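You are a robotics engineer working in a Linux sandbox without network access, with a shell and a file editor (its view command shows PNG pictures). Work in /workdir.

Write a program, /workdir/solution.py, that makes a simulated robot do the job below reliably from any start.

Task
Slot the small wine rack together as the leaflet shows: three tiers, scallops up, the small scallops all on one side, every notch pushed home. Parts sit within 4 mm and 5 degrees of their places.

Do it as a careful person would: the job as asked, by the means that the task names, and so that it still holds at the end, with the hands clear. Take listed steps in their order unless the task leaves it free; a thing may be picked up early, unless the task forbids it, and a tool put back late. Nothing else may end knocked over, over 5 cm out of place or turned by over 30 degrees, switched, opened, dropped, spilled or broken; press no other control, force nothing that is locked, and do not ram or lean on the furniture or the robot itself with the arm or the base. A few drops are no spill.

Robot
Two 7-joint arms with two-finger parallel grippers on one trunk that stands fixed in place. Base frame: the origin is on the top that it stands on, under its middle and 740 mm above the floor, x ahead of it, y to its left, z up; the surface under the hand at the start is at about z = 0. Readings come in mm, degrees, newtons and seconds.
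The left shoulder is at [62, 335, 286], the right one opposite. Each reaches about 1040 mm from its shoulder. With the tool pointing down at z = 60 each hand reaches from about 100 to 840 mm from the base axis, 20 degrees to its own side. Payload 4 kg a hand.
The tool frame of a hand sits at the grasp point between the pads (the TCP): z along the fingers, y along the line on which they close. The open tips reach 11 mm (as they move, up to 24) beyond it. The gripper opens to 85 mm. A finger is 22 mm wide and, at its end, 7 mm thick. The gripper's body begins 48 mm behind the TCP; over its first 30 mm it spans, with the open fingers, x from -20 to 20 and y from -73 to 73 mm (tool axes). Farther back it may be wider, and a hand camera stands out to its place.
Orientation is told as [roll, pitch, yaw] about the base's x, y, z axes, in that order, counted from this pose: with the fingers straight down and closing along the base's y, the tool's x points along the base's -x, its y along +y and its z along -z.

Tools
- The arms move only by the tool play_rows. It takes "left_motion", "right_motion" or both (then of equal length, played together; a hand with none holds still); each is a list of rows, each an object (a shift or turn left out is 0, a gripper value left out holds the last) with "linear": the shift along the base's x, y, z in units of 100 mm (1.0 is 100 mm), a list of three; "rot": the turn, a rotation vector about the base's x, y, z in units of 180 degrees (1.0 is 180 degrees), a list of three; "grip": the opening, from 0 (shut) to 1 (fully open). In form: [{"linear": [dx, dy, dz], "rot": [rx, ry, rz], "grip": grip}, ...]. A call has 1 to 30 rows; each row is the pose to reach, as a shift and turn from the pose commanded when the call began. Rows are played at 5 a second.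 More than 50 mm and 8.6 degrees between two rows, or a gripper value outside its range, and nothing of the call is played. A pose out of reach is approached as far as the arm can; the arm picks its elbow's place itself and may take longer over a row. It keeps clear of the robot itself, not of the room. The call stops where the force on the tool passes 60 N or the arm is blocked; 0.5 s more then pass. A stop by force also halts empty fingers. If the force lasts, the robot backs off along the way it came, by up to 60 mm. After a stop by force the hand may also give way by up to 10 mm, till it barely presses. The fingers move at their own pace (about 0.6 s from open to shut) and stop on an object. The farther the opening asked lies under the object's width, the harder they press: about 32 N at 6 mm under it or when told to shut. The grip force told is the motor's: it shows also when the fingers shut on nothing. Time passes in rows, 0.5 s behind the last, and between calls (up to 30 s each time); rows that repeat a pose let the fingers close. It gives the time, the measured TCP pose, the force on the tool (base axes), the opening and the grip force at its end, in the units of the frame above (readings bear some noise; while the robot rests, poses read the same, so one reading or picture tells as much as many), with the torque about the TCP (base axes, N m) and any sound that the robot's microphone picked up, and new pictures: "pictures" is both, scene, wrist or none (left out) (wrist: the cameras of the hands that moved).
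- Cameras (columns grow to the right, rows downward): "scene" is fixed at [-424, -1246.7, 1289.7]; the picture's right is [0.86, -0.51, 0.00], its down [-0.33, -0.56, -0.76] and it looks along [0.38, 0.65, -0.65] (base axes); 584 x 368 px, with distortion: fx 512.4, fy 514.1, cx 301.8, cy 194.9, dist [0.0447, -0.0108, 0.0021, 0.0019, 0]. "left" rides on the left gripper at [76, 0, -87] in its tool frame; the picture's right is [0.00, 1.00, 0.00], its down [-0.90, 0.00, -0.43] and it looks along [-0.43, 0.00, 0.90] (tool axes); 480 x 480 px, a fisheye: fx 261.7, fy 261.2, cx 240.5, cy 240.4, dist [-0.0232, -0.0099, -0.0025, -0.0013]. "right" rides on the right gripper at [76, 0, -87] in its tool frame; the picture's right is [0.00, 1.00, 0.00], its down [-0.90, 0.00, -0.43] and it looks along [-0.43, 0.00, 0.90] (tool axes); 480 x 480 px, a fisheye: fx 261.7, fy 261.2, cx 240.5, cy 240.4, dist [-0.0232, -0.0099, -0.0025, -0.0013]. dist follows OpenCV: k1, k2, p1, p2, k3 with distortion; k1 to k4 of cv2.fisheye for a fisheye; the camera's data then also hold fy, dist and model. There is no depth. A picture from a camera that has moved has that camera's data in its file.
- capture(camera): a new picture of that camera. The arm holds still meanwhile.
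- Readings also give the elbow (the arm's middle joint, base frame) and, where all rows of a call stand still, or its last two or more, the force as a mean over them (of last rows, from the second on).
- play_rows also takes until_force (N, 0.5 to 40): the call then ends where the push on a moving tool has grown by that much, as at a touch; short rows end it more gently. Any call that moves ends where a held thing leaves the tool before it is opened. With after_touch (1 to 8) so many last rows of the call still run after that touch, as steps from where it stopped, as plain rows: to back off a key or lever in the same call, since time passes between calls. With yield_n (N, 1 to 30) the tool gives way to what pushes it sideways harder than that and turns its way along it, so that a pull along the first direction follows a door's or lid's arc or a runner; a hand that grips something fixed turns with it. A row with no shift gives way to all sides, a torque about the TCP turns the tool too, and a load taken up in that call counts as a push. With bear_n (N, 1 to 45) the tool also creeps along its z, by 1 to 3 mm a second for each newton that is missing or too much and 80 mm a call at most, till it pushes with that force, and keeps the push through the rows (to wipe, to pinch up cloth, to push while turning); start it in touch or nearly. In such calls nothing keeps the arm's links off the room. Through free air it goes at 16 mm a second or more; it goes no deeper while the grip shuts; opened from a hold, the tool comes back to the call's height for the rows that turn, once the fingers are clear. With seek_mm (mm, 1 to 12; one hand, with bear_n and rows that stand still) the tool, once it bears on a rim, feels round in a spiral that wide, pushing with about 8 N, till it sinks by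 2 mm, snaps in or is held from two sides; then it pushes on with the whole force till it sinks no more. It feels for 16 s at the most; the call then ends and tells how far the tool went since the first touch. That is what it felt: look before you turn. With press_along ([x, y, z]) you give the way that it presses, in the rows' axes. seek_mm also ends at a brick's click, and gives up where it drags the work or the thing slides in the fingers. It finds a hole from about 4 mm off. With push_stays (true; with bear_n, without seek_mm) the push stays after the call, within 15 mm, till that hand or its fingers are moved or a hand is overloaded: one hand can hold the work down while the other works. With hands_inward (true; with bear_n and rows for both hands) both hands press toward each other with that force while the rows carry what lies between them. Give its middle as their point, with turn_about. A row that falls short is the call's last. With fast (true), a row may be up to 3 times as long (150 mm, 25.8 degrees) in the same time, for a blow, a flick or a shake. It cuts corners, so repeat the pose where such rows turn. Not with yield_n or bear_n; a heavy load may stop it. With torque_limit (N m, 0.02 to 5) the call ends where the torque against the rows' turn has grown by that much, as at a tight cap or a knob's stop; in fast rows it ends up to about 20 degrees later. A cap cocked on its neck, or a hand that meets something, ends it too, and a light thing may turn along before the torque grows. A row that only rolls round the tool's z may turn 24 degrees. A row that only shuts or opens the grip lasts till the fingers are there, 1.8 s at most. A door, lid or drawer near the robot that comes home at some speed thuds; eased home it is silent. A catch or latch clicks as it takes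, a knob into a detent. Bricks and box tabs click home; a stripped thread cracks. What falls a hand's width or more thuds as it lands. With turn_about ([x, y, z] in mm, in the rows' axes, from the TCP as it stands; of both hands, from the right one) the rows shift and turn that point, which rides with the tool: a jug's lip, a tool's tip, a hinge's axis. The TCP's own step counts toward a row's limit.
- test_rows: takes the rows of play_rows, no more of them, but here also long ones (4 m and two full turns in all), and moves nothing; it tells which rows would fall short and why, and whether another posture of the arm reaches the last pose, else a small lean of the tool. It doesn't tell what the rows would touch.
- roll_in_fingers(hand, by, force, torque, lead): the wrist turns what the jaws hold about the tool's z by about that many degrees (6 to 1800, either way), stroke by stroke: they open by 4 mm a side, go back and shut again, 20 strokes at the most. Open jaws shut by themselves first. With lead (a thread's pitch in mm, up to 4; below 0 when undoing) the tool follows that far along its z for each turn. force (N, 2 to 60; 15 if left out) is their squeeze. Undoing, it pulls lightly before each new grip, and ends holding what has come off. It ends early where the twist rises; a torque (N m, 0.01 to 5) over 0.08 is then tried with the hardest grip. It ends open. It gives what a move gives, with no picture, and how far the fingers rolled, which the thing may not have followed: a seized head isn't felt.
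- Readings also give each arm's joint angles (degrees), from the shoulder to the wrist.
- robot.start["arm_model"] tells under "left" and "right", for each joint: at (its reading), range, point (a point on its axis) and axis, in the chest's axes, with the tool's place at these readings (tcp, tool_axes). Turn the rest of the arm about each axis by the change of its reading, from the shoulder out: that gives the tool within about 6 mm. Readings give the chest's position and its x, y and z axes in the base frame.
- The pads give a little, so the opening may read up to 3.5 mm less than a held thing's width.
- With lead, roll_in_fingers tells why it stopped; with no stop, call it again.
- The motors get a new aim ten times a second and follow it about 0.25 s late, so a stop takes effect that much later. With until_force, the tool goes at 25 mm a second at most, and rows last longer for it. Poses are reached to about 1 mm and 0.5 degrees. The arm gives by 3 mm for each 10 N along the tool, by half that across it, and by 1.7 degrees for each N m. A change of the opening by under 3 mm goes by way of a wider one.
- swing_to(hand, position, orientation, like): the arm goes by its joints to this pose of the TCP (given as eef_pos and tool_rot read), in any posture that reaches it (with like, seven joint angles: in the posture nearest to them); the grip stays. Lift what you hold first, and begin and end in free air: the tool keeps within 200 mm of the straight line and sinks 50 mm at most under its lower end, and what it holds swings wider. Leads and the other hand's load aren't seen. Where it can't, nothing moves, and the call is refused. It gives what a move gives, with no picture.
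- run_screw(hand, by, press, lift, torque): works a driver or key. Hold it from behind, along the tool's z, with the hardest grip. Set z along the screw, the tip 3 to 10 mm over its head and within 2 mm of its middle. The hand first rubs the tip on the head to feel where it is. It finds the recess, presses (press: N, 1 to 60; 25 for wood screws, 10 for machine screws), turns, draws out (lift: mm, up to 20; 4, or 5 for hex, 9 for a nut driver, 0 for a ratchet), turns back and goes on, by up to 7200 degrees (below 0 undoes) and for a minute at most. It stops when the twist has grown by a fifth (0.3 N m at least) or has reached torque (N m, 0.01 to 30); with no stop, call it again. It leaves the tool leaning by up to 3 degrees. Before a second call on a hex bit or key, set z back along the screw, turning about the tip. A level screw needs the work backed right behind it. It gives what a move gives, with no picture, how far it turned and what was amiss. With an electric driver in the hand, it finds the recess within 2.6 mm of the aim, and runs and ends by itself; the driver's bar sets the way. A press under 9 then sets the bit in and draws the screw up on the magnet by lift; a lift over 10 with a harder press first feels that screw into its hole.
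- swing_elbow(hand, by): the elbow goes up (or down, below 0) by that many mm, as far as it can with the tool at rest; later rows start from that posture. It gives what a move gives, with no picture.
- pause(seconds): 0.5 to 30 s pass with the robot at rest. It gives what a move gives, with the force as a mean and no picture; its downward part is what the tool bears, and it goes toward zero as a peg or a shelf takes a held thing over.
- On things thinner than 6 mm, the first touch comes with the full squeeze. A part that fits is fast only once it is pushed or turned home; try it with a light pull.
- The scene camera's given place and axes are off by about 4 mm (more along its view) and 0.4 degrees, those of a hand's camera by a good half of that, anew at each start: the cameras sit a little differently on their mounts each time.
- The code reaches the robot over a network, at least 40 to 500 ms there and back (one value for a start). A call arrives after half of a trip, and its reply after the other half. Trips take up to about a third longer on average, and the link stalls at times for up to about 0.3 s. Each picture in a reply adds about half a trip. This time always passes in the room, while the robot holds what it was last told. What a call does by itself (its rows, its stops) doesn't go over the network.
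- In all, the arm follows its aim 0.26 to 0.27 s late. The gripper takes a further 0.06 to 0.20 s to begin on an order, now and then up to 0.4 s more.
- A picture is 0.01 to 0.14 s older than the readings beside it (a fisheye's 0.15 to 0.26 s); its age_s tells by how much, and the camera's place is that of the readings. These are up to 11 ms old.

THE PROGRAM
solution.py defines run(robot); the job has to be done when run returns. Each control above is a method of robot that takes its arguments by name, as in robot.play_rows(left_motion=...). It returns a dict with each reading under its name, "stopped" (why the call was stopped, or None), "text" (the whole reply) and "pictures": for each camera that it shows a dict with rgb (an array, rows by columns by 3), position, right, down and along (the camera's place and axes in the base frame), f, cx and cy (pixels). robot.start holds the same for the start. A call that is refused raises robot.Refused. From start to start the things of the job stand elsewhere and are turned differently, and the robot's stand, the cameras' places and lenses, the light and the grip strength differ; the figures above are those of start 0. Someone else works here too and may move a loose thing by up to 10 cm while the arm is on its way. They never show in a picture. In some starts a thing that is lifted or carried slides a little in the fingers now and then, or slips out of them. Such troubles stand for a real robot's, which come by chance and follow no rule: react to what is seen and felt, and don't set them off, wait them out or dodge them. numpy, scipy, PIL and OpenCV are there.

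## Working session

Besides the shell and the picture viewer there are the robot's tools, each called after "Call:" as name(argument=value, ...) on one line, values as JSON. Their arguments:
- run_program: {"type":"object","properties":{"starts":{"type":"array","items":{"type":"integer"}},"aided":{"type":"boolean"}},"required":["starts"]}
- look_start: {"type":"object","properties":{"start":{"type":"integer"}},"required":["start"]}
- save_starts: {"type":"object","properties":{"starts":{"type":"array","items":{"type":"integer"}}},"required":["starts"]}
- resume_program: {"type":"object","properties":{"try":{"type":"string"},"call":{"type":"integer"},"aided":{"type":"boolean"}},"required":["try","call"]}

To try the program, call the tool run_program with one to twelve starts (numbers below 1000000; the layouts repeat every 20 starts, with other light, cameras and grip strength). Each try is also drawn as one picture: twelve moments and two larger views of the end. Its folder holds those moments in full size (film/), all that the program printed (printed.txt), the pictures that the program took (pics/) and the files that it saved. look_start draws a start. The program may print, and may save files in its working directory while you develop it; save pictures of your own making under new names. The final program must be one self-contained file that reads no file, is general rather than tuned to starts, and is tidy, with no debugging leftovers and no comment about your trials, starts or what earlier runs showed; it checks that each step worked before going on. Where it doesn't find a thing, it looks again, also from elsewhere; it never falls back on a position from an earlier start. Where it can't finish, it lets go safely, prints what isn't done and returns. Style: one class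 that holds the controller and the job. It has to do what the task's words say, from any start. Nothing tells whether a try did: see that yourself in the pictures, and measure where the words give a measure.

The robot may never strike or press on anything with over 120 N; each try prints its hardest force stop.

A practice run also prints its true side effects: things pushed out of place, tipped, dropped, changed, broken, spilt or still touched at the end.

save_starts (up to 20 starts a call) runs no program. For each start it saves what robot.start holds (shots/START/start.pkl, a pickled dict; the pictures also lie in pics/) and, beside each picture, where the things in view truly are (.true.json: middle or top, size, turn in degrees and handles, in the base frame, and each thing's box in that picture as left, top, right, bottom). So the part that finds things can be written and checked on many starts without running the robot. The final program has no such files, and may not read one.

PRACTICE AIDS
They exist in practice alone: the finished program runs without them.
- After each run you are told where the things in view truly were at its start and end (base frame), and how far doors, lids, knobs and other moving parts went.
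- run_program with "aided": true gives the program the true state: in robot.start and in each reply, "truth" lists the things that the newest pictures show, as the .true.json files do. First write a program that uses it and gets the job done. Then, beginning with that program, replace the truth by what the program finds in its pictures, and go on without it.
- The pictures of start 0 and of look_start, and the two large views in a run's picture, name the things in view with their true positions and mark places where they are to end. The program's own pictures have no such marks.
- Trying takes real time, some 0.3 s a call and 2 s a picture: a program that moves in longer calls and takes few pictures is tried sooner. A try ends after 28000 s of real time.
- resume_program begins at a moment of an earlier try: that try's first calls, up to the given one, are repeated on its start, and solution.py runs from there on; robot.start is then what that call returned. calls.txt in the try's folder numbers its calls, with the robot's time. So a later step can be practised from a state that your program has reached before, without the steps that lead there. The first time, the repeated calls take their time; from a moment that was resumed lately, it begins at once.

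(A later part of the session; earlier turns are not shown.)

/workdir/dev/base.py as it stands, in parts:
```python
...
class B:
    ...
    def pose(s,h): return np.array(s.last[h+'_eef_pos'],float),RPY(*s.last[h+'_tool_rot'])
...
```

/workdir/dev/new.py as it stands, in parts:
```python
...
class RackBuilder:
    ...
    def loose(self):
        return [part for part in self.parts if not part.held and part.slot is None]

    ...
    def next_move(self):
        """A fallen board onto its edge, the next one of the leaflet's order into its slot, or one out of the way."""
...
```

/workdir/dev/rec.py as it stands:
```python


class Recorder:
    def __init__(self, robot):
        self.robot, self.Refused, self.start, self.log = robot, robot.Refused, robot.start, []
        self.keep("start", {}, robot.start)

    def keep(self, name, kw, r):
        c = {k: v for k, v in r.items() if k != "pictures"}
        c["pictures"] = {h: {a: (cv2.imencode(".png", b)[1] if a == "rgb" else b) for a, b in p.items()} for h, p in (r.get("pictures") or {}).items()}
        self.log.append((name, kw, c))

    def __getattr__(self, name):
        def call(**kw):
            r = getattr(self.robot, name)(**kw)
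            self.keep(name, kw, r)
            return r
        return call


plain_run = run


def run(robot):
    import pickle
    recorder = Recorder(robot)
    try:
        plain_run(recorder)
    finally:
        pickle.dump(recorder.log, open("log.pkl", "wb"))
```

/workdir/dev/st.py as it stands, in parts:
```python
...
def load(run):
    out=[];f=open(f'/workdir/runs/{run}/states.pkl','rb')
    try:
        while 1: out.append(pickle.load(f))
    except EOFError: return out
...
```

```bash
cd /workdir/dev && cat src/20_vision.py
```

```text
    # ------------------------------------------------------------------ board models

    @staticmethod
    def outline(kind):
        """The board's outline in its x-z plane, counter-clockwise."""
        length, height, notched_below, scallop = BOARDS[kind]
        end = length / 2
        inner, outer = end - NOTCH_INSET - NOTCH_WIDTH / 2, end - NOTCH_INSET + NOTCH_WIDTH / 2
        notch = [(inner - LEAD_IN, 0), (inner, LEAD_IN), (inner, NOTCH_DEPTH),
                 (outer, NOTCH_DEPTH), (outer, LEAD_IN), (outer + LEAD_IN, 0)]
        half = (notch if notched_below else []) + [(end, 0), (end, height - CORNER), (end - CORNER, height)]
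        half += [(x, height - z) for x, z in reversed(notch)]
        if scallop:
            width, depth = scallop
            radius = (width ** 2 + depth ** 2) / (2 * depth)
            arc = np.linspace(1, -1, 15) * np.arcsin(width / radius)
            half += [(SCALLOP_AT + radius * np.sin(a), height - depth + radius * (1 - np.cos(a))) for a in arc]
        return np.array(half + [(-x, z) for x, z in reversed(half)], float)

    def make_shape(self, kind):
        """Points on a board's edges with the faces that meet there, and a raster of its outline."""
        length, height = BOARDS[kind][:2]
        ring = self.outline(kind)
        steps = np.roll(ring, -1, axis=0) - ring
        sizes = np.linalg.norm(steps, axis=1)
        along = np.c_[steps[:, 0], 0 * sizes, steps[:, 1]] / sizes[:, None]
        normals = np.c_[along[:, 2], 0 * sizes, -along[:, 0]]
        across = np.array([0.0, 1.0, 0.0])
        rows = []
        for i, (x, z) in enumerate(ring):
            vertex = np.array([x, 0.0, z])
            count = int(np.ceil(sizes[i] / 7.0)) if sizes[i] > 2 else 0
            for k in range(count):
                for side in (-1, 1):
                    point = vertex + along[i] * sizes[i] * (k + 0.5) / count + side * across * THICK / 2
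                    rows.append((point, along[i], normals[i], side * across))
            if normals[i] @ normals[i - 1] < 0.9:
                rows += [(vertex + y * across, across, normals[i - 1], normals[i]) for y in (-5.0, 0.0, 5.0)]
        points, tangents, first, second = (np.array(column) for column in zip(*rows))
        raster = np.zeros((int(height * 4) + 1, int(length * 4) + 1), np.uint8)
        cv2.fillPoly(raster, [np.round((ring + (length / 2, 0)) * 4).astype(np.int32)], 1)
        raster = cv2.erode(raster, np.ones((3, 3), np.uint8), borderValue=0) > 0
        grid = corners(np.linspace(-length / 2 + 3, length / 2 - 3, int(length / 6)), (0,),
                       np.linspace(3, height - 3, min(8, int(height / 6))))
        body = grid[raster[(grid[:, 2] * 4).astype(int), ((grid[:, 0] + length / 2) * 4).astype(int)]]
        low, high = np.array([-length / 2, -THICK / 2, 0]), np.array([length / 2, THICK / 2, height])
        hull = corners(np.linspace(low[0], high[0], int(length / 12)), (low[1], high[1]), (0, height / 2, height))
        return Record(length=length, height=height, points=points, tangents=tangents, first=first, second=second,
                      raster=raster, body=body, hull=hull, low=low, high=high)

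    def hidden_by(self, kind, pose, eye, points):
        """Which points lie behind this board, seen from the eye."""
        shape = self.shapes[kind]
        back = inverse(pose)
        starts = apply(back, points)
        rays = apply(back, eye) - starts
        distance = np.linalg.norm(rays, axis=1)
        rays = rays / distance[:, None] + 1e-9
        near, far = (shape.low + 0.2 - starts) / rays, (shape.high - 0.2 - starts) / rays
        enter = np.maximum(np.minimum(near, far).max(axis=1), 0.6)
        leave = np.minimum(np.maximum(near, far).min(axis=1), distance)
        hidden = enter < leave
        depths = enter[hidden, None] + (leave - enter)[hidden, None] * np.linspace(0, 1, 16)
        inside = starts[hidden, None] + rays[hidden, None] * depths[..., None]
        cells = shape.raster[(inside[..., 2] * 4).astype(int), ((inside[..., 0] + shape.length / 2) * 4).astype(int)]
        hidden[hidden] = cells.any(axis=1)
        return hidden

    # ------------------------------------------------------------------ pictures

    def make_view(self, hand, picture):
        """A hand camera's picture with its wood mask and the pixels that the gripper leaves free."""
        view = Record(hand=hand, tool=self.tool(hand), image=np.asarray(picture["rgb"], np.float32),
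                      focal=np.array([picture["f"], picture["fy"]]), centre=np.array([picture["cx"], picture["cy"]]),
                      dist=np.asarray(picture["dist"], float))
        opening = self.opening(hand)
        view.key = hand, self.state['time'], opening, view.tool, int(view.image.astype(np.int64).sum())  #DBG
        free = np.zeros(view.image.shape[:2], np.uint8)
        cv2.circle(free, tuple(int(c) for c in view.centre), int(view.focal[0]), 1, -1)
        free[:3] = free[-3:] = free[:, :3] = free[:, -3:] = 0
        lens = frame(LENS_AXES, LENS_AT) @ self.mount[hand]
        for solid in self.gripper_solids(opening):
            dense = (solid[:, None, None] + np.linspace(0, 1, 5)[:, None] * (solid - solid[:, None])[:, :, None])
            pixels = self.to_pixels(view, apply(inverse(lens), dense.reshape(-1, 3)))
            cv2.fillConvexPoly(free, cv2.convexHull(np.round(pixels).astype(np.int32)), 0)
        view.free = cv2.erode(free, np.ones((5, 5), np.uint8)) > 0
        smooth = cv2.GaussianBlur(view.image, (0, 0), 0.8) + 4.0
        light = smooth.sum(axis=2)
        unclipped = view.free & (smooth.max(axis=2) < 252)
        bright = unclipped & (light > np.percentile(light[unclipped], 70))
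        redness = np.log(smooth[..., 0] / smooth[..., 1])
        view.redness = redness - np.median(redness[bright])
        view.light = light / np.median(light[bright])
        view.wood = (view.redness > 0.065) & (view.light < 0.95) & view.free
        view.white = float(np.median(light[bright])) / 3
        return view

    @staticmethod
    def finger_tip(opening):
        """How far the finger tips reach beyond the TCP."""
        return np.sqrt(57.2 ** 2 - (opening / 2 - 5.5) ** 2) - 33.0

    def gripper_solids(self, opening):
        """Convex pieces, as corner points in the tool frame, that hide the scene from the hand's camera."""
        half, tip = opening / 2, self.finger_tip(opening)
        solids = [corners((-14, 14), (-30, 30), (-47, -80))]
        for side in (-1, 1):
            solids.append(corners((-12, 12), (side * half, side * (half + 13)), (tip - 38, tip + 1)))
            solids.append(np.r_[corners((-16, 16), (side * half, side * (half + 30)), (tip - 40,)),
                                corners((-21, 21), (side * 6, side * 74), (-78,))])
        return solids

    @staticmethod
    def to_pixels(view, points):
        """Fisheye projection of points given in the camera's own frame."""
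        radius = np.hypot(points[..., 0], points[..., 1]) + 1e-9
        angle = np.minimum(np.arctan2(radius, points[..., 2]), 1.45)
        bent = angle * np.polyval(np.r_[view.dist[::-1], 1.0], angle ** 2)
        return points[..., :2] * (bent / radius)[..., None] * view.focal + view.centre

    def camera(self, view):
        return view.tool @ frame(LENS_AXES, LENS_AT) @ self.mount[view.hand]

    def project(self, view, points):
        return self.to_pixels(view, apply(inverse(self.camera(view)), points))

    @staticmethod
    def lookup(mask, pixels):
        """The values of a mask at these pixels; nothing outside the picture."""
        cells = np.round(pixels).astype(int)
        columns, rows = np.clip(cells[..., 0], 0, mask.shape[1] - 1), np.clip(cells[..., 1], 0, mask.shape[0] - 1)
        return mask[rows, columns] * ((columns == cells[..., 0]) & (rows == cells[..., 1]))

    @staticmethod
    def pose_in(part, view):
        """Where a part is in this view: a held part's pose is kept in the tool frame."""
        return view.tool @ part.pose if part.held else part.pose

    # ------------------------------------------------------------------ fitting boards to edges

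    def find_edges(self, view, part, others, reach):
        """Match the part's visible edges to the picture, up to reach pixels from where they are expected."""
        shape, pose = self.shapes[part.kind], self.pose_in(part, view)
        eye = self.camera(view)[:3, 3]
        sight = apply(inverse(pose), eye) - shape.points
        sight /= np.linalg.norm(sight, axis=1)[:, None]
        facing = np.c_[(sight * shape.first).sum(axis=1), (sight * shape.second).sum(axis=1)]
        rim = facing.min(axis=1) < 0.04
        points = apply(pose, shape.points)
        pixels = self.project(view, points)
        keep = (facing.max(axis=1) > 0.1) & self.lookup(view.free, pixels)
        if reach > 3.5:
            keep &= rim
        for other in others:
            if keep.any():
                keep[keep] = ~self.hidden_by(other.kind, self.pose_in(other, view), eye, points[keep])
        if keep.sum() < 4:
            return None
        points, pixels, rim = points[keep], pixels[keep], rim[keep]
        tangents = self.project(view, points + 0.5 * shape.tangents[keep] @ pose[:3, :3].T) - pixels
        stretch = np.linalg.norm(tangents, axis=1)
        tangents /= stretch[:, None] + 1e-9
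        normals = np.c_[-tangents[:, 1], tangents[:, 0]]
        outward = self.project(view, points + 0.3 * (shape.first + shape.second)[keep] @ pose[:3, :3].T) - pixels
        normals *= np.where((outward * normals).sum(axis=1) < 0, -1, 1)[:, None]

        offsets = np.arange(-reach - 1.5, reach + 1.6, 0.5)
        strips = (pixels[:, None] + offsets[:, None] * normals[:, None]).astype(np.float32)
        profile = sum(cv2.remap(view.image, strips + np.float32(k * tangents[:, None]), None, cv2.INTER_LINEAR)
                      for k in (-1.0, 0.0, 1.0)) / (3 * view.white)
        change = profile[:, 4:] + profile[:, 3:-1] - profile[:, 1:-3] - profile[:, :-4]
        slope = np.linalg.norm(change, axis=2) / 5.2
        offsets = offsets[2:-2]
        peak = (slope[:, 1:-1] >= slope[:, :-2]) & (slope[:, 1:-1] > slope[:, 2:])
        if reach > 3.5:
            peak &= change[:, 1:-1].sum(axis=2) > 0
        merit = peak * slope[:, 1:-1] * np.exp(-0.5 * (offsets[1:-1] / (0.8 * reach)) ** 2)
        best, rows = merit.argmax(axis=1) + 1, np.arange(len(points))
        before, strength, after = slope[rows, best - 1], slope[rows, best], slope[rows, best + 1]
        offset = offsets[best] + 0.25 * (after - before) / np.maximum(2 * strength - before - after, 1e-6)
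        found = pixels + offset[:, None] * normals
        good = (merit.max(axis=1) > 0) & (strength > 0.015) & (stretch * np.linalg.norm(points - eye, axis=1) > 30)
        good &= self.lookup(view.free, found) & (self.lookup(view.redness, found - 2 * normals) > 0.06)
        clear = rim & (self.lookup(view.redness, found + 3 * normals) < 0.08)
        weight = np.where(clear, 1.0, 0.25) * np.minimum(1.0, strength / 0.08) ** 2
        return Record(view=view, part=part, points=shape.points[keep][good], normals=normals[good], found=found[good],
                      weight=weight[good], clear=clear[good], expected=len(points))

    def linearise(self, edges):
        """Residuals in pixels, and their slopes for a twist of the part and of the camera, each in its own frame."""
        view = edges.view
        relative = inverse(self.camera(view)) @ self.pose_in(edges.part, view)
        seen = apply(relative, edges.points)
        pixels = self.to_pixels(view, seen)
        residual = ((edges.found - pixels) * edges.normals).sum(axis=1) - self.fringe[view.hand] * edges.clear
        slope = np.stack([((self.to_pixels(view, seen + 0.01 * unit) - pixels) * edges.normals).sum(axis=1) / 0.01
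                          for unit in np.eye(3)], axis=1)
        own = slope @ relative[:3, :3]
        return (residual, np.c_[own, np.radians(np.cross(edges.points, own))],
                -np.c_[slope, np.radians(np.cross(seen, slope)), -1.0 * edges.clear])

    def fit(self, views, parts, scene, reaches, calibrate=False):
        """Refine the poses of parts (and the cameras' mounts) on the edges in these views.

        A part's give holds the spread allowed around its pose, per axis of its own frame."""
        starts = [part.pose.copy() for part in parts]
        size = 6 * len(parts) + 14
        camera_at = {hand: 6 * len(parts) + 7 * i for i, hand in enumerate(HANDS)}
        prior = block_diag(*[np.diag(part.give ** -2.0) for part in parts], self.mount_trust)
        camera_drift = np.zeros(14)
        for reach in reaches:
            matches = [(i, self.find_edges(view, part, scene, reach)) for view in views for i, part in enumerate(parts)]
            matches = [(i, edges) for i, edges in matches if edges and len(edges.points)]
            for _ in range(3):
                normal, pull = np.zeros((size, size)), np.zeros(size)
                for i, edges in matches:
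                    edges.residual, of_part, of_camera = self.linearise(edges)
                    weight = edges.weight / (1 + (edges.residual / (0.25 * reach)) ** 2) ** 2 / 0.5 ** 2
                    slopes = np.c_[of_part, of_camera * calibrate]
                    cells = np.r_[6 * i + np.arange(6), camera_at[edges.view.hand] + np.arange(7)]
                    normal[np.ix_(cells, cells)] += slopes.T @ (slopes * weight[:, None])
                    pull[cells] += slopes.T @ (edges.residual * weight)
                drift = [untwist(inverse(start) @ part.pose) for start, part in zip(starts, parts)]
                step = np.linalg.solve(normal + prior, pull - prior @ np.concatenate(drift + [camera_drift]))
                camera_drift += step[-14:]
                for i, part in enumerate(parts):
                    part.pose = part.pose @ twist(step[6 * i:6 * i + 6])
                for hand, at in camera_at.items():
                    self.mount[hand] = self.mount[hand] @ twist(step[at:at + 6])
                    self.fringe[hand] += step[at + 6]
        if calibrate:
            covariance = np.linalg.inv(normal + prior)[-14:, -14:]
            self.mount_trust = np.linalg.inv(covariance + np.diag(np.tile(MOUNT_WANDER, 2) ** 2))
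        for i, part in enumerate(parts):
            own = [edges for j, edges in matches if j == i]
            part.expected = sum(edges.expected for edges in own)
            part.match = sum((np.abs(edges.residual) < 0.8).sum() for edges in own) / max(part.expected, 1)

    def search(self, views, part, scene, lifts, pitches):
        """Fit the part from each of these heights and slopes, counted from its pose; keep the best and plainest fit."""
        top = frame(origin=(0, 0, self.shapes[part.kind].height))
        fits, pivot = [], part.pose @ top
        for lift, pitch, _ in corners(lifts, pitches, (0,)):
            part.pose = pivot @ frame(turn("y", pitch), (0, 0, lift)) @ inverse(top)
            self.fit(views, [part], scene, (6, 4, 3, 2))
            shift = np.abs(untwist(inverse(pivot) @ part.pose @ top))
            fits.append((part.match - 0.05 * min(shift[0] + shift[4], 4), part.match, part.pose))
        _, part.match, part.pose = max(fits, key=lambda fit: fit[0])
```

```bash
cd /workdir/dev && cat src/35_find.py; cat build.py st.py t26.py x4.py mktest.py ed.py ev.py
```

```text
    def layer(self, views, z):
        """For each cell of a level grid over the table: how many views see it, and how many of them see wood."""
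        xs, ys = np.arange(TABLE_BACK, TABLE_FRONT, GRID), self.table_left + np.arange(-TABLE_WIDTH - 20, 30, GRID)
        points = corners(xs, ys, (z,)).reshape(len(xs), len(ys), 3)
        seen, wood = np.zeros((2, len(xs), len(ys)), np.float32)
        for view in views:
            cover = self.lookup(view.free + np.uint8(view.wood), self.project(view, points))
            seen += cover > 0
            wood += cover > 1
        return Record(points=points, seen=seen, wood=wood)

    def solid_layer(self, views, z):
        """Cells that no view sees through."""
        layer = self.layer(views, z)
        layer.values = np.clip(1 - (layer.seen - layer.wood) / 2.5, 0, 1) * np.minimum(layer.wood / 2, 1)
        return layer

    @staticmethod
    def scan(layers, patterns, yaws, count):
        """The best places (score, pose) for patterns of weighted points, one pattern for each layer."""
        half = int(max(np.linalg.norm(points, axis=1).max() for points, _ in patterns) / GRID) + 2
        best, best_yaw = np.full((2,) + layers[0].values.shape, -1.0)
        for yaw in yaws:
            score = 0
            for layer, (points, weights) in zip(layers, patterns):
                cells = np.round(points @ turn("z", yaw)[:2, :2].T / GRID).astype(int) + half
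                kernel = np.zeros((2 * half + 1, 2 * half + 1), np.float32)
                np.add.at(kernel, tuple(cells.T), weights)
                score = score + cv2.filter2D(layer.values, -1, kernel, borderType=cv2.BORDER_CONSTANT)
            best_yaw[score > best] = yaw
            best = np.maximum(best, score)
        places = []
        for _ in range(count):
            cell = np.unravel_index(best.argmax(), best.shape)
            pose = upright(*layers[0].points[cell][:2], best_yaw[cell])
            places.append((best[cell], pose))
            local = np.abs(apply(inverse(pose), layers[0].points))
            best[(local[..., 0] < 45) & (local[..., 1] < 11)] = -1
        return places

    @staticmethod
    def bar_pattern(length, width):
        """Wood over a bar's footprint, and less of it beside the bar and beyond its ends."""
        points = corners(np.arange(-length / 2 - 20, length / 2 + 20, 1.5), np.arange(-90, 90.1, 1.5), (0,))[:, :2]
        along, across = (np.abs(points) - (length / 2, width / 2)).T
        inside = (along < -2) & (across < -2)
        beside = (along < 0) & (across > 3) & (across < 9)
        beyond = (along > 3) & (across < -2)
        weights = inside / inside.sum() - 0.35 * beside / beside.sum() - 0.2 * beyond / beyond.sum()
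        return points[weights != 0], weights[weights != 0]

    def find_leaflet(self, views):
        """The pose of the middle of the sheet's lower edge, found by its drawings; None if they don't show."""
        across, layers, patterns = np.arange(-SHEET_WIDTH / 2, SHEET_WIDTH / 2, 1.5), [], []
        for slope in (23, 40, 60, 78, 120, 145):
            layer = self.layer(views, slope * np.cos(np.radians(SHEET_LEAN)))
            layer.values = layer.wood / np.maximum(layer.seen, 1)
            inked = sum((across > a) & (across < b) for a, b, low, high in DRAWINGS if low < slope < high) > 0
            points = np.c_[np.full(len(across), slope * np.sin(np.radians(SHEET_LEAN))), across]
            layers.append(layer)
            patterns.append((points, (inked / inked.sum() - ~inked / (~inked).sum()) / 6))
        (score, pose), = self.scan(layers, patterns, np.arange(-15, 15.1, 1.5), 1)
        return pose if score > 0.4 else None

    def support(self, views, part, points=None):
        """The share of the part's body, or of these points of it, that the views show as wood."""
        seen = wood = 0
        for view in views:
            pixels = self.project(view, apply(self.pose_in(part, view), self.shapes[part.kind].body if points is None else points))
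            seen += self.lookup(view.free, pixels).sum()
            wood += self.lookup(view.wood, pixels).sum()
        return wood / max(seen, 1)

    def overlaps(self, part, others):
        """Whether the part would run through one of the others."""
        points = apply(part.pose, self.shapes[part.kind].body)
        for other in others:
            shape, local = self.shapes[other.kind], apply(inverse(other.pose), points)
            if ((local > shape.low - (0, 5, 0)) & (local < shape.high + (0, 5, 0))).all(axis=1).mean() > 0.04:
                return True
        return False

    @staticmethod
    def new_part(kind, pose, give=STANDING_GIVE):
        return Record(kind=kind, pose=pose, give=give, held=None, slot=None, match=0.0, expected=0)

    def candidates(self, views, known, z, length, width, count):
        """The likeliest places (score, pose) for a bar of wood at this height, apart from the known parts."""
        layer = self.solid_layer(views, z)
        for part in known:
            column = self.part_column(part.kind, part.pose)
            layer.values.flat[np.maximum(*self.gaps(layer.points.reshape(-1, 3), column))[0] < 3] = 0
        return self.scan([layer], [self.bar_pattern(length, width)], np.arange(0, 180, 2.0), count)

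    def find_standing(self, views, kinds, known, calibrate=False):
        """Standing parts of these kinds, apart from the known ones: bars of solid cells, tested on their edges."""
        found = []
        for group, z in ((("side",), 92), (("bottle", "neck"), 17), (("foot",), 17)):
            count = len(found) + sum(kind in group for kind in kinds)
            if len(found) == count:
                continue
            for score, pose in self.candidates(views, known + found, z, self.shapes[group[0]].length, THICK, 30):
                part, scene = self.new_part(group[0], pose), known + found
                if len(found) < count and score > 0.4 and not self.overlaps(part, scene):
                    self.fit(views, [part], scene + [part], (5, 4, 3))
                    if self.support(views, part) > 0.93 and not self.overlaps(part, scene):
                        found.append(part)
        if found:
            self.fit(views, found, known + found, (4, 3, 2), calibrate)
            self.sort_rails(views, [part for part in found if part.kind == "bottle"], kinds, known + found)
            self.fit(views, found, known + found, (3, 2, 2), calibrate)
        return [part for part in found if part.match > 0.45 and not self.upside_down(views, part, known + found)]

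    def flip(self, kind):
        """The turn that exchanges a board's upper and lower edges."""
        return frame(turn("y", 180), (0, 0, self.shapes[kind].height))

    def upside_down(self, views, part, scene):
        twin = self.new_part(part.kind, part.pose @ self.flip(part.kind))
        self.fit(views, [twin], [other for other in scene if other is not part] + [twin], (3, 2, 2))
        debug('  flip?', part.kind, round(part.match, 3), round(twin.match - part.match, 3))  #DBG
        return twin.match > part.match + 0.02

    def sort_rails(self, views, rails, kinds, scene):
        """Tell neck rails from bottle rails by which scallops fit their edges."""
        leads = []
        for rail in rails:
            matches = []
            for rail.kind in ("neck", "bottle"):
                self.fit(views, [rail], scene, (2,))
                matches.append(rail.match)
            leads.append(matches[0] - matches[1])
        necks = np.clip((np.array(leads) > 0).sum(), len(rails) - kinds.count("bottle"), kinds.count("neck"))
        for index in np.argsort(leads)[::-1][:necks]:
            rails[index].kind = "neck"

    def laid(self, kind, pose):
        """The pose of a board that lies flat, with its middle over this place."""
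        return pose @ frame(turn("x", 90), (0, self.shapes[kind].height / 2, THICK / 2))

    def shares(self, views, masks, points):
        """The mean of each view's masks (first axis) at these points, over the views that see them."""
        sums = 0
        for view, own in zip(views, masks):
            pixels = self.project(view, points)
            sums = sums + np.array([self.lookup(mask * view.free, pixels) for mask in (np.float32(1), *own)])
        return sums[1:] / np.maximum(sums[0], 3)

    def heap(self, views, known):
        """Points that could be on the edges of boards not yet known, with how much the views speak for that."""
        masks = []
        for view in views:
            strange = cv2.dilate(np.uint8(self.strange_wood(view, known)), np.ones((5, 5)))
            image = cv2.GaussianBlur(np.uint8(np.clip(view.image * 200 / view.white, 0, 255)), (0, 0), 1.0)
            distance = cv2.distanceTransform(np.uint8(cv2.Canny(image, 20, 50) * strange == 0), cv2.DIST_L2, 3)
            masks.append((cv2.dilate(np.uint8(view.wood), np.ones((5, 5))), strange, np.exp(-np.minimum(distance, 9) ** 2 / 5)))
        top = max([100] + [self.part_column(part.kind, part.pose)[-1] for part in known]) + 130
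        points = corners(*(np.arange(*span, 3 * GRID) for span in (
            (TABLE_BACK, TABLE_FRONT), (self.table_left - TABLE_WIDTH, self.table_left), (GRID, top))))
        wood, strange, _ = self.shares(views, masks, points)
        points = (points[(wood > 0.6) & (strange > 0.2), None] + corners(*[(-GRID, 0, GRID)] * 3)).reshape(-1, 3)
        wood, strange, edge = self.shares(views, masks, points)
        return Record(points=points, values=np.clip(4 * wood - 3, 0, 1) * (0.15 * strange + edge))

    def fill_heap(self, heap, kind):
        """Poses in which a board's edges suit the heap best: drawn at random, and improved by ever smaller steps."""
        shape, random = self.shapes[kind], np.random.default_rng(0)
        if (heap.values > 0.5).sum() < 100:
            return []
        origin = heap.points.min(axis=0) - 4 * GRID
        cells = np.round((heap.points - origin) / GRID).astype(int)
        sharp = np.zeros(cells.max(axis=0) + 5, np.float32)
        sharp[tuple(cells.T)] = heap.values
        soft = gaussian_filter(maximum_filter(sharp, 3), 1.2)
        middle = np.array([0, 0, shape.height / 2])
        probes = random.permutation(shape.points)[:120] - middle
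        places, ends = random.choice(heap.points, (2, 30000), p=heap.values ** 4 / (heap.values ** 4).sum())
        x, y, z = (ends - places).T
        angles = np.c_[random.uniform(0, 2 * np.pi, len(x)), -np.arctan2(z, np.hypot(x, y)), np.arctan2(y, x)]
        axes = Rotation.from_euler("xyz", angles).as_matrix()
        offsets = random.choice((-1, 1), (len(x), 3)) * (shape.high - middle) * np.c_[random.random(len(x)), x * 0 + 1, x * 0 + 1]
        places = places + np.einsum("nij,nj->ni", axes, offsets)
        for round_, step in enumerate(np.geomspace(14, 1, 24)):
            cells = np.round((places[:, None] + probes @ axes.transpose(0, 2, 1) - origin) / GRID).astype(int)
            scores = (soft if step > 4 else sharp)[tuple(np.clip(cells, 0, np.array(sharp.shape) - 1).T)].mean(axis=0)
            best = scores.reshape(60, -1).argmax(axis=1) + len(scores) // 60 * np.arange(60)
            scores, places, axes = scores[best], np.repeat(places[best], 40, axis=0), np.repeat(axes[best], 40, axis=0)
            jitter = random.normal(size=(2400, 6)) * step * (random.random((2400, 6)) < 0.4) * (2, 1, 1, 1, 1, 1)
            jitter[::40] = 0
            places = places + np.einsum("nij,nj->ni", axes, jitter[:, :3])
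            axes = axes @ Rotation.from_rotvec(jitter[:, 3:] / (shape.height / 2, 100, 100)).as_matrix()
        poses = []
        for index in np.argsort(-scores):
            pose = frame(axes[40 * index], places[40 * index])
            shifts = [inverse(other) @ pose for other in poses]
            if all(np.linalg.norm(shift[:3, 3]) > 8 or abs(np.diag(shift)).min() < 0.97 for shift in shifts):
                poses.append(pose)
                debug('  fill', kind, round(float(scores[index]), 2), (scores > scores[index] - 0.02).sum(), pose[:3, 3], pose[:3, 0], pose[:3, 2])  #DBG
            if len(poses) == 3:
                break
        return [pose @ frame(turn("x", roll)) @ frame(origin=-middle) for pose in poses for roll in (0, 180)]

    def bed_down(self, part):
        """If a board rests squarely on the table, make its pose say so exactly; set its give to match."""
        shape, axis = self.shapes[part.kind], np.abs(part.pose[2, :3]).argmax()
        middle = (shape.low + shape.high) / 2
        spin = Rotation.from_rotvec(np.cross(part.pose[:3, axis] * np.sign(part.pose[2, axis]), (0, 0, 1))).as_matrix()
        place = np.r_[apply(part.pose, middle)[:2], (shape.high - middle)[axis]]
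        square = frame(spin @ part.pose[:3, :3], place) @ frame(origin=-middle)
        part.give = PERCHED_GIVE
        if axis and np.abs(apply(square, shape.hull) - apply(part.pose, shape.hull)).max() < 4:
            part.pose, part.give = square, LYING_GIVE if axis == 1 else STANDING_GIVE

    def find_fallen(self, views, kinds, known):
        """The most convincing board of one of these kinds in any pose, if there is one."""
        options, heap = [], self.heap(views, known)
        for kind in sorted(set(kinds)):
            for pose in self.fill_heap(heap, kind):
                part = self.new_part(kind, pose, FALLEN_GIVE)
                self.fit(views, [part], known + [part], (6, 5, 4, 3, 2))
                self.bed_down(part)
                debug('  lying?', kind, round(part.match, 3), part.expected, round(self.support(views, part), 2), untwist(inverse(pose) @ part.pose))  #DBG
                if part.match > 0.5 and self.support(views, part) > 0.85:
                    options.append(part)
        return max(options, key=lambda part: part.match, default=None)

    def find_parts(self, views, calibrate):
        """Every board that these views show: in the rack, standing on the table, or fallen over."""
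        def missing():
            return list((Counter(STOCK) - Counter(part.kind for part in found)).elements())

        found = self.find_rack(views)
        found += self.find_standing(views, missing(), found, calibrate)
        while missing() and self.leaflet is not None and (part := self.find_fallen(views, missing(), found)):
            debug('FALLEN', part.kind, apply(part.pose, (0, 0, self.shapes[part.kind].height / 2)), part.pose[2, :3], round(part.match, 2))  #DBG
            found.append(part)
        return found

    def follow_rack(self, views):
        """Find the rack by its feet and lowest rails after it has been pushed about, and refit its boards."""
        seated = [slot.part for slot in self.slots if slot.part]
        bars = [(inverse(self.site) @ part.pose, *self.bar_pattern(self.shapes[part.kind].length, THICK))
                for part in seated[:4]]
        points = np.vstack([apply(pose, np.c_[points, 0 * weights])[:, :2] for pose, points, weights in bars])
        pattern = points, np.concatenate([weights for *_, weights in bars]) / len(bars)
        (score, site), = self.scan([self.solid_layer(views, 22)], [pattern], yaw_of(self.site) + np.arange(-60, 61, 1.5), 1)
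        debug('  RACK moved', round(score, 2), untwist(inverse(self.site) @ site))  #DBG
        for part in seated:
            part.pose, part.give = site @ inverse(self.site) @ part.pose, STANDING_GIVE
        self.site = site
        self.fit(views, seated, seated, (5, 4, 3, 2))
        self.follow_site()

    def review_slot(self, views, slot):
        """Find out whether a board is home in this slot; return it, or one that only perches on the notches."""
        known, place = slot.part, self.site @ slot.local
        part = self.new_part(slot.kind, known.pose if known else place, PERCHED_GIVE)
        scene = [other.part for other in self.slots if other.part and other is not slot] + [part]
        self.fit(views, [part], scene, (4, 3, 2))
        if slot.tier and part.match < 0.55:
            self.search(views, part, scene, (0, 5, 11, 16, 22), (-4, 0, 4))
        debug('  slot', slot.tier, bool(slot.part), self.misfit(part.kind, part.pose, place), round(part.match, 2), round(self.support(views, part), 2))  #DBG
        if part.match < 0.45 or self.support(views, part) < 0.9:
            slot.part = known if known and slot.tier and self.support(views, known) > 0.9 else None
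            return slot.part
        along, across, height = self.misfit(part.kind, part.pose, place)
        slot.part = part if height < 4.5 and max(along, across) < (6 if slot.tier else 2) else None
        if slot.part:
            part.slot, part.pose = slot, upright(*part.pose[:2, 3], yaw_of(part.pose), LEVELS[slot.tier])
        return part

    def find_rack(self, views):
        """The boards that are in or on the rack now; a board that slipped from the hand may have landed there."""
        seated = [slot.part for slot in self.slots if slot.part]
        if len(seated) > 2 and min(self.support(views, part) for part in seated[:4]) < 0.85:
            self.follow_rack(views)
        top = max(len(seated) - 1, 0) // 2
        found = []
        for slot in self.slots:
            due = slot.tier and all(self.supports(slot))
            found.append(self.review_slot(views, slot) if slot.tier >= top and (slot.part or due) else slot.part)
        return [part for part in found if part]

    def strange_wood(self, view, known):
        """The pixels that show wood over the table where none of the known parts is."""
        low, high = (TABLE_BACK + 60, self.table_left - TABLE_WIDTH + 30), (self.table_front(), self.table_left - 5)
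        ring = corners(*zip(low, high), (0,))[[0, 1, 3, 2]]
        rim = np.vstack([np.linspace(a, b, 60) for a, b in zip(ring, np.roll(ring, -1, axis=0))])
        mask = np.zeros(view.wood.shape, np.uint8)
        cv2.fillPoly(mask, [np.int32(self.project(view, rim))], 1)
        sheet = self.leaflet @ frame(turn("y", SHEET_LEAN))
        pieces = [apply(sheet, corners((-15, 15), (y, y + 60), (z, z + 60)))
                  for y in np.arange(-SHEET_WIDTH / 2, SHEET_WIDTH / 2, 60) for z in np.arange(0, SHEET_HEIGHT, 60)]
        for part in known:
            shape = self.shapes[part.kind]
            cuts = np.linspace(shape.low[0] - 3, shape.high[0] + 3, 7)
            pieces += [apply(self.pose_in(part, view), corners(cuts[i:i + 2], (-12, 12), (0, shape.height + 2)))
                       for i in range(6)]
        for piece in pieces:
            cv2.fillConvexPoly(mask, cv2.convexHull(np.int32(np.round(self.project(view, piece)))), 0)
        return (mask > 0) & view.wood

    def surprise(self, view):
        """The size in pixels of the solid patches of wood that nothing known accounts for."""
        mask = np.uint8(self.strange_wood(view, self.parts) & (view.redness > 0.16))
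        return int(cv2.morphologyEx(mask, cv2.MORPH_OPEN, np.ones((5, 5), np.uint8)).sum())
import glob,sys,re
S=sorted(glob.glob('/workdir/dev/src/*.py'))
t=open(S[0]).read()+'class RackBuilder:\n'+''.join(open(f).read() for f in S[1:])+'\n\ndef run(robot):\n    RackBuilder(robot).work()\n'
if 'final' in sys.argv: t=''.join(l for l in t.splitlines(True) if '#DBG' not in l); t=re.sub(r'\n{4,}','\n\n\n',t)
else: t+=open('/workdir/dev/rec.py').read()
compile(t,'s','exec');open('/workdir/solution.py','w').write(t);print(len(t.splitlines()),'lines')
"""load(run) -> list of dumps; at(run,dump,src) -> ns,B,views"""
import pickle,numpy as np,cv2,replay
def load(run):
    out=[];f=open(f'/workdir/runs/{run}/states.pkl','rb')
    try:
        while 1: out.append(pickle.load(f))
    except EOFError: return out
def at(run,dump,src='/workdir/solution.py',say=print):
    ns,B=replay.builder('/workdir/runs/'+run,src);ns['debug']=say;B.dump=lambda *a:None
    name,t,extra,d,state=pickle.loads(pickle.dumps(dump));vars(B).update(d);views=[]
    if extra:
        want={(k[0],k[4]):k for k in extra};t0=min(k[1] for k in extra)-1
        for n,kw,c in B.robot.L:
            if not t0<=c.get('time',t)<=t+1: continue
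            for h,p in c['pictures'].items():
                im=cv2.imdecode(p['rgb'],1);k=want.pop((h,int(im.astype(np.int64).sum())),None)
                if k:
                    B.state=dict(state,**{h+'_grip_width':k[2]});v=B.make_view(h,dict(p,rgb=im));v.tool=k[3];views.append(v)
    B.state=state
    return ns,B,views
"""t26.py RUN... : find parts at every (last of a survey) find dump, draw overlays"""
import sys,st,numpy as np,cv2,time
from PIL import Image
np.set_printoptions(precision=2,suppress=True,linewidth=200,legacy='1.25')
verbose='-v' in sys.argv
for arg in [a for a in sys.argv[1:] if a[0]!='-']:
    run,*ts=arg.split(':');D=[d for d in st.load(run) if d[0]=='find'][1:];rows=[]
    if ts: D=[min(D,key=lambda d:abs(d[1]-float(t))) for t in ts]
    else: D=[d for d in D if len(d[2])<16]
    for d in D:
        ns,B,views=st.at(run,d,'new.py',print if verbose else lambda *a:None);t0=time.time()
        parts=B.find_parts(views,False);odd=[p for p in parts if p.slot is None and (not ns['standing'](p.pose) or p.match<.65)]
        print(run,d[1],len(views),'found',len(parts),'%.0fs'%(time.time()-t0),[(p.kind,np.round(ns['apply'](p.pose,(0,0,B.shapes[p.kind].height/2))),round(ns['yaw_of'](p.pose)),'up',np.round(p.pose[2,:3],2),round(p.match,2)) for p in odd],flush=True)
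        B.parts=parts;t0=time.time()
        try: m=B.next_move();print('     move',m.part.kind,m.hand,m.source[:3,3],'->',m.target[:3,3],'up',m.target[2,:3].round(),'slot' if m.slot else 'PARK','hold',m.hold[:3,3],round(ns['lean_of'](m.source@m.hold)),round(ns['lean_of'](m.target@m.hold)),round(m.cost,1),'%.0fs'%(time.time()-t0),flush=True)
        except RuntimeError as e: print('     ',e,'%.0fs'%(time.time()-t0))
        if not odd and len(parts)==12: continue
        sc=[B.strange_wood(v,[p for p in parts if all(p is not o for o in odd)]).sum() for v in views];row=[]
        for i in np.argsort(sc)[::-1][[0,2,4]]:
            v=views[i];im=np.uint8(255*(v.image/255)**.7)
            for p in parts:
                px=B.project(v,ns['apply'](p.pose,B.shapes[p.kind].points[::1 if any(p is o for o in odd) else 5]))
                for x,y in px: cv2.circle(im,(int(round(x)),int(round(y))),0,(0,255,0) if any(p is o for o in odd) else (0,255,255),-1)
            cv2.putText(im,f'{run} {d[1]} n={len(parts)}',(5,15),0,.5,(255,255,0));row.append(im[:360])
        rows.append(np.hstack(row))
    if rows: Image.fromarray(np.vstack(rows)).save(f'/workdir/view/{run}.png')
class Test(RackBuilder):
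    DROPS=2
    def drop(self,kind,rng):
        best=None
        parts=[p for p in self.loose() if p.kind==kind and standing(p.pose) and p.match>.65 and not self.burden(p)];rng.shuffle(parts)
        for part in parts:
            others=[o for o in self.loose() if o is not part and np.linalg.norm((o.pose-part.pose)[:2,3])<330]
            if not others: continue
            spots=[]
            for _ in range(6):
                o=others[rng.integers(len(others))]
                spots.append((rng.random(),upright(o.pose[0,3]+rng.normal()*30,o.pose[1,3]+rng.normal()*25,yaw_of(part.pose)+rng.normal()*25,130),None))
            best=self.best_move(part,spots,11.9)
            if best: break
        if best is None: debug('no drop',kind);return
        m=best;hand,part=m.hand,m.part;self.retire(HANDS[hand=='left']);self.ready_arm(hand,[m.source@m.hold,m.target@m.hold]);self.just_surveyed=True
        if not self.pick(m): return
        self.move(hand,raised(self.aim[hand],30),15.0)
        cols=np.array([self.part_column(p.kind,p.pose) for p in self.parts if not p.held])
        under=cols[self.gaps(apply(m.target,self.shapes[kind].hull),cols)[0].min(axis=1)<18,-1].max(initial=0)
        self.travel({hand:raised(m.target,under+30+rng.random()*40-130)@inverse(part.pose)})
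        self.parts=[p for p in self.parts if p is not part]
        self.set_fingers(hand,45);self.move(hand,raised(self.aim[hand],60),18.0)
        debug('DROPPED',kind,m.target[:3,3])
    def build(self):
        self.survey(self.find_wall());self.choose_site();rng=np.random.default_rng(int(self.table_left*7+self.tool('left')[0,3]*100))
        for k in rng.permutation(['side','foot',rng.choice(['neck','bottle'])])[:self.DROPS]:
            self.drop(str(k),rng);self.survey()
        for _ in range(14):
            if all(standing(p.pose) for p in self.loose()): break
            self.dump('plan');m=self.next_move()
            if m.slot: raise RuntimeError('strays left')
            self.carry_out(m)
            if self.in_doubt: self.survey()
        raise RuntimeError(f'test over {len(self.parts)} {sum(not standing(p.pose) for p in self.loose())}')
    def work(self):
        np.set_printoptions(precision=1, suppress=True, linewidth=200, legacy='1.25')
        try: self.build()
        except RuntimeError as e: print(e)
"""mktest.py file : solution.py = dev build with the work() of this file's class Test"""
import sys,subprocess
subprocess.run(['python','/workdir/dev/build.py'])
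t=open('/workdir/solution.py').read()
t=t.replace('def run(robot):\n    RackBuilder(robot).work()',open(sys.argv[1]).read()+'\n\ndef run(robot):\n    Test(robot).work()')
compile(t,'s','exec');open('/workdir/solution.py','w').write(t)
def sub(f,a,b):
    p='/workdir/dev/src/'+f;t=open(p).read();assert t.count(a)==1,(f,a,t.count(a));open(p,'w').write(t.replace(a,b))
def between(f,a,z,b):
    """replace from the start of a up to (not including) z"""
    p='/workdir/dev/src/'+f;t=open(p).read();assert t.count(a)==1,(f,a,t.count(a));i=t.index(a);j=t.index(z,i+1) if z else len(t);open(p,'w').write(t[:i]+b+t[j:])
import sys,glob,re,os,numpy as np
for d in sorted(glob.glob(f'/workdir/runs/{sys.argv[1]}_*'),key=lambda d:int(d.split('start')[1])):
    f=d+'/debug.txt' if os.path.exists(d+'/debug.txt') else d+'/printed.txt'
    out=[];mv=''
    for l in open(f):
        l=l.rstrip()
        if l.startswith('  ASTRAY') and np.abs(np.array(l[l.index('[')+1:l.index(']')].split(),float)).max()<7: continue
        if l.startswith('MOVE'):
            mv=' '.join(l.split()[1:4])
            if 'PARK' in l: out.append('park')
        elif l.startswith('  held'):
            v=np.array(l[l.index('[')+1:l.index(']')].split(),float)
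            if abs(v).max()>2.5: out.append(f'slide({mv}: {v[[0,2,4]]})')
        elif l.startswith('  misfit'):
            v=np.array(l[l.index('[')+1:l.index(']')].split(),float)
            if v[2]>5: out.append(f'stuck({mv})')
        elif l.startswith('  pick'):
            if int(l.split()[-1])>200 or float(l.split()[-3])<.6: out.append(f'pick?({mv} {l.split()[-3]} {l.split()[-1]})')
        elif l.startswith('  UNWOUND'): out.append('u')
        elif l.startswith('survey'): out.append('S'+l.split()[2])
        elif l.startswith('  STOP'): out.append(f'STOP({mv} {l[7:70]})')
        elif l.split()[0] in('RACK','ASTRAY','width','touched','PUTBACK','ROUTE','Not','done','FALLEN','RIGHT') or l.startswith('The'): out.append(l.strip()[:90])
    print(d.split('start')[1],' | '.join(out))
```

```bash
cd /workdir/dev && ls ../runs | tail -30; grep -v "fill\|flip?\|lying?" ../runs/017_start11/debug.txt | cut -c1-260 | head -50; cat pics.py sv.py
```

```text
013_start1
013_start2
014_start1
014_start2
014_start3
014_start4
015_start43
015_start44
015_start45
015_start46
015_start47
015_start48
015_start49
015_start50
015_start51
015_start52
015_start53
015_start54
016_start0
016_start5
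016_start6
016_start7
016_start8
016_start9
017_start0
017_start10
017_start11
017_start12
017_start5
017_start6
survey 33.6 12 [('s', 385, -457), ('s', 300, -247), ('s', 329, -383), ('s', 386, -317), ('n', 260, -42), ('b', 324, 200), ('b', 293, 430), ('b', 422, 318), ('n', 389, 509), ('n', 383, 379), ('f', 318, 53), ('f', 285, -168)] 0.75
  pick 55.4 [-0.1 -0.5 -0.  -0.   0.   0. ] 0.78 surprise 0
  calib 0.7 0.81 [-0.3  0.   0.  -0.  -0.   0. ] -0.41
DROPPED neck [300.3  70.9 130. ]
  UNWIND 75.4 right [ 2.  14.6 35.7 87.6 -8.9 80.5 34.4] [-25.1  13.5  -0.   86.6  -0.3  79.7  25.2] 0.65
  UNWOUND 78.5 right [-24.3  13.5   0.9  86.7  -0.4  79.7  25.3] None
FALLEN neck [312.5 118.9   9. ] [ 0. -1. -0.] 0.86
survey 100.1 12 [('s', 385, -457), ('s', 329, -382), ('s', 300, -247), ('s', 386, -317), ('b', 324, 201), ('b', 293, 431), ('b', 422, 318), ('n', 383, 379), ('n', 389, 509), ('f', 318, 53), ('f', 285, -168), ('n', 312, 97)] 0.76
  pick 119.7 [ 0.  -0.5  0.   0.   0.  -0.2] 0.82 surprise 0
  calib -0.1 0.63 [-0.4  0.  -0.   0.  -0.   0. ] -0.21
DROPPED foot [422.1 284.5 130. ]
  UNWIND 137.9 left [-56.3  17.  -50.9  88.7  13.1  80.5   4.5] [-6.1 10.8 15.  90.4 -3.1 79.1 21.4] 0.59
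  UNWOUND 142.3 left [-8.5 10.9 12.3 90.2 -2.8 79.3 21. ] None
FALLEN neck [312.3 119.2   9. ] [ 0. -1. -0.] 0.85
FALLEN foot [423.6 287.8  37.5] [0.2 0.6 0.8] 0.73
survey 164.3 12 [('s', 385, -457), ('s', 329, -382), ('s', 299, -247), ('s', 386, -317), ('b', 293, 431), ('b', 324, 201), ('n', 383, 379), ('b', 421, 319), ('n', 389, 509), ('f', 285, -168), ('n', 311, 97), ('f', 417, 280)] 0.7
MOVE 164.3 foot left [417.2 280.4] -> [160.  239.3   0. ] -135 PARK hold [95.3 14.6 49.5] 12 30 15.3
  pick 193.9 [-0.4  0.4 -0.2  0.1  0.2 -0.1] 0.77 surprise 0
  RIGHT 202.0 [ 0.4 -0.5  0.7 -0.6 -0.3  0.3] 0.68 w 15.2 [-31.4  28.7 -42.8 119.4  22.5  52.8  89.5]
  RIGHT 207.6 [-0.1 -0.2 -0.1  0.5  0.2 -0.2] 0.7 w 15.2 [ 47.2  25.4 -18.  127.8  -3.   56.3 -17.7]
  RIGHT 209.9 [-0.  -0.   0.   0.   0.1 -0.1] 0.71 w 15.2 [ 48.7  32.6 -16.6 130.2  -1.3  46.6 -18.8]
  SET [ 0.3 -0.4 -0.1  0.  -0.2 -0.1] [-0.2, -0.8, 0.5] stopped in row 5 (left hand): the force on the tool changed by as much as was asked; the commanded pose now lies on the row's line, as far along as the tool got
  UNWIND 224.1 right [ 10.5  16.2  47.5  87.8 -11.9  81.3  37.4] [-24.8  13.5  -0.   86.6   0.1  79.9  24.5] 0.65
  UNWOUND 227.7 right [-24.3  13.5   0.7  86.6  -0.1  79.9  24.8] None
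FALLEN neck [312.3 119.1   9. ] [ 0. -1. -0.] 0.85
survey 249.8 12 [('s', 384, -457), ('s', 329, -382), ('s', 299, -247), ('s', 386, -317), ('b', 293, 431), ('b', 324, 201), ('n', 383, 379), ('b', 421, 319), ('n', 389, 509), ('f', 161, 240), ('f', 285, -168), ('n', 311, 97)] 0.76
MOVE 249.8 foot right [160.7 239.7] -> [160.  239.3   0. ] 45 PARK hold [ 0.  0. 29.] 0 0 0.6
  pick 274.1 [-0.5 -1.   0.  -0.  -0.  -0.1] 0.81 surprise 0
  calib 0.1 0.72 [-0.4  0.  -0.   0.  -0.   0. ] -0.44
  held [ 0.1  0.  -0.3  0.  -0.1  0. ] 0.71 59 w 17.9
  down 287.0 [0.2 0.3 0.2] [ 0.2  0.2 -0.1 -0.1  0.   0.2] [0.2, -0.1, 0.5]
  held [ 0.   0.  -0.1  0.   0.1 -0. ] 0.78 58 w 17.9
  misfit 289.5 [0.2 0.4 0.1]
MOVE 293.0 foot right [160.  239.5] -> [160.  239.3   0. ] 45 PARK hold [ 0.  0. 29.] 0 0 0.6
  pick 296.8 [ 0.   0.3  0.  -0.   0.  -0.1] 0.76 surprise 0
  calib 0.1 0.71 [ 0.2 -0.   0.1  0.  -0.   0. ] -0.42
  held [ 0.1 -0.  -0.5  0.  -0.3  0.1] 0.72 60 w 18.1
  down 309.6 [-0.2  0.  -0.1] [ 0.   0.2  0.  -0.  -0.1 -0.1] [0.5, 0.0, 0.2]
  held [ 0.  -0.1 -0.1  0.  -0.1  0.1] 0.71 59 w 18.1
  misfit 312.1 [0.2 0.5 0.1]
MOVE 315.3 foot right [159.9 239.7] -> [160.  239.3   0. ] 45 PARK hold [ 0.  0. 29.] 0 0 0.6
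  pick 319.1 [ 0.1  0.   0.  -0.   0.   0.1] 0.77 surprise 0
  calib -0.2 0.78 [-0.1 -0.   0.  -0.  -0.   0. ] -0.42
  held [ 0.1  0.  -0.3  0.  -0.2  0. ] 0.73 60 w 18.0
  down 331.7 [-0.3 -0.2 -0.1] [ 0.1  0.5 -0.2  0.1 -0.1 -0.1] [0.4, 0.3, 0.3]
  held [-0.1 -0.1  0.5  0.   0.2  0.1] 0.74 58 w 18.0
  misfit 334.3 [0.2 0.8 0.3]
MOVE 337.6 foot right [159.7 239.9] -> [160.  239.3   0. ] 45 PARK hold [ 0.  0. 29.] 0 0 0.6
  pick 341.3 [-0.2 -0.3  0.  -0.  -0.  -0.1] 0.8 surprise 0
  calib -0.0 0.78 [-0.1  0.  -0.  -0.   0.  -0. ] -0.44
"""pics.py RUN t1 t2 ... : wrist pictures at these times, side by side"""
import sys,pickle,cv2,numpy as np
from PIL import Image
L=pickle.load(open('/workdir/runs/'+sys.argv[1]+'/log.pkl','rb'));ims=[];t=0
want=[float(a) for a in sys.argv[2:]]
for n,kw,c in L:
    t=c.get('time',t)
    if any(abs(t-w)<.06 for w in want):
        for h,p in c['pictures'].items():
            if h=='scene': continue
            im=(255*(cv2.imdecode(p['rgb'],1)/255.)**.7).astype(np.uint8);cv2.putText(im,f'{t} {h}',(5,15),0,.5,(255,255,0));ims.append(im)
while len(ims)%3 and len(ims)>3: ims.append(0*ims[0])
Image.fromarray(np.vstack([np.hstack(ims[i:i+3]) for i in range(0,len(ims),3)])).save('/workdir/view/a.png')
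"""sv.py RUN time [indices]: survey views of the find dump nearest to this time"""
import sys,st,numpy as np,cv2
from PIL import Image
run=sys.argv[1];D=[d for d in st.load(run) if d[0]=='find'];d=min(D,key=lambda d:abs(d[1]-float(sys.argv[2])))
ns,B,views=st.at(run,d);print(d[1],len(views))
idx=[int(a) for a in sys.argv[3:]] or range(len(views));S=480 if sys.argv[3:] else 280;n=3 if sys.argv[3:] else 5
ims=[]
for i in idx:
    im=cv2.resize(np.uint8(255*(views[i].image/255)**.7),(S,S),interpolation=cv2.INTER_AREA);cv2.putText(im,str(i),(5,15),0,.5,(255,255,0));ims.append(im)
while len(ims)%n and len(ims)>n: ims.append(0*ims[0])
Image.fromarray(np.vstack([np.hstack(ims[i:i+n]) for i in range(0,len(ims),n)])).save('/workdir/view/a.png')
```

```bash
cd /workdir/dev && python build.py && cp ../solution.py new.py && cat > t28.py <<'E'
import sys,st,numpy as np,time
np.set_printoptions(precision=1,suppress=True,linewidth=200,legacy='1.25')
run,t=sys.argv[1],float(sys.argv[2])
d=min([d for d in st.load(run) if d[0]=='plan'],key=lambda d:abs(d[1]-t))
ns,B,_=st.at(run,d,'new.py',lambda *a:None)
print('site',B.site[:2,3],ns['yaw_of'](B.site),'left',B.table_left,'leaflet',B.leaflet[:2,3],ns['yaw_of'](B.leaflet))
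def nm(p): return f'{p.kind}{np.round(p.pose[:2,3])}'
print([(nm(p),round(ns['yaw_of'](p.pose))) for p in B.loose()])
orig=B.parking_move
def pm(part,*a,**k):
    t0=time.time();m=orig(part,*a,**k)
    print('parking',nm(part),None if m is None else (m.hand,m.target[:3,3],round(ns['yaw_of'](m.target)),m.target[2,:3],round(m.cost,1),m.hold[:3,3],[nm(b) for b in m.blockers]),'%.1fs'%(time.time()-t0))
    return m
B.parking_move=pm
m=B.next_move();print('->',nm(m.part),m.hand,m.target[:3,3],round(ns['yaw_of'](m.target)),m.cost)
E
OMP_NUM_THREADS=1 python t28.py 017_start11 249.8
```

```text
1716 lines
site [310.   0.] 0.0 left 599.3 leaflet [494.   12.3] 3.0000000000000004
[('side[ 384. -457.]', 16), ('side[ 329. -382.]', 0), ('side[ 299. -247.]', 5), ('side[ 386. -317.]', 179), ('bottle[293. 431.]', 173), ('bottle[324. 201.]', 17), ('neck[383. 379.]', 180), ('bottle[421. 319.]', 10), ('neck[389. 509.]', 170), ('foot[161. 240.]', 45), ('foot[ 285. -168.]', 15), ('neck[311.  97.]', -2)]
parking neck[311.  97.] None 0.4s
parking neck[311.  97.] None 0.4s
parking foot[161. 240.] ('right', array([160. , 239.3,   0. ]), 45, array([0., 0., 1.]), 0.6, array([ 0.,  0., 29.]), []) 0.1s
-> foot[161. 240.] right [160.  239.3   0. ] 45 0.5805019644240343
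```

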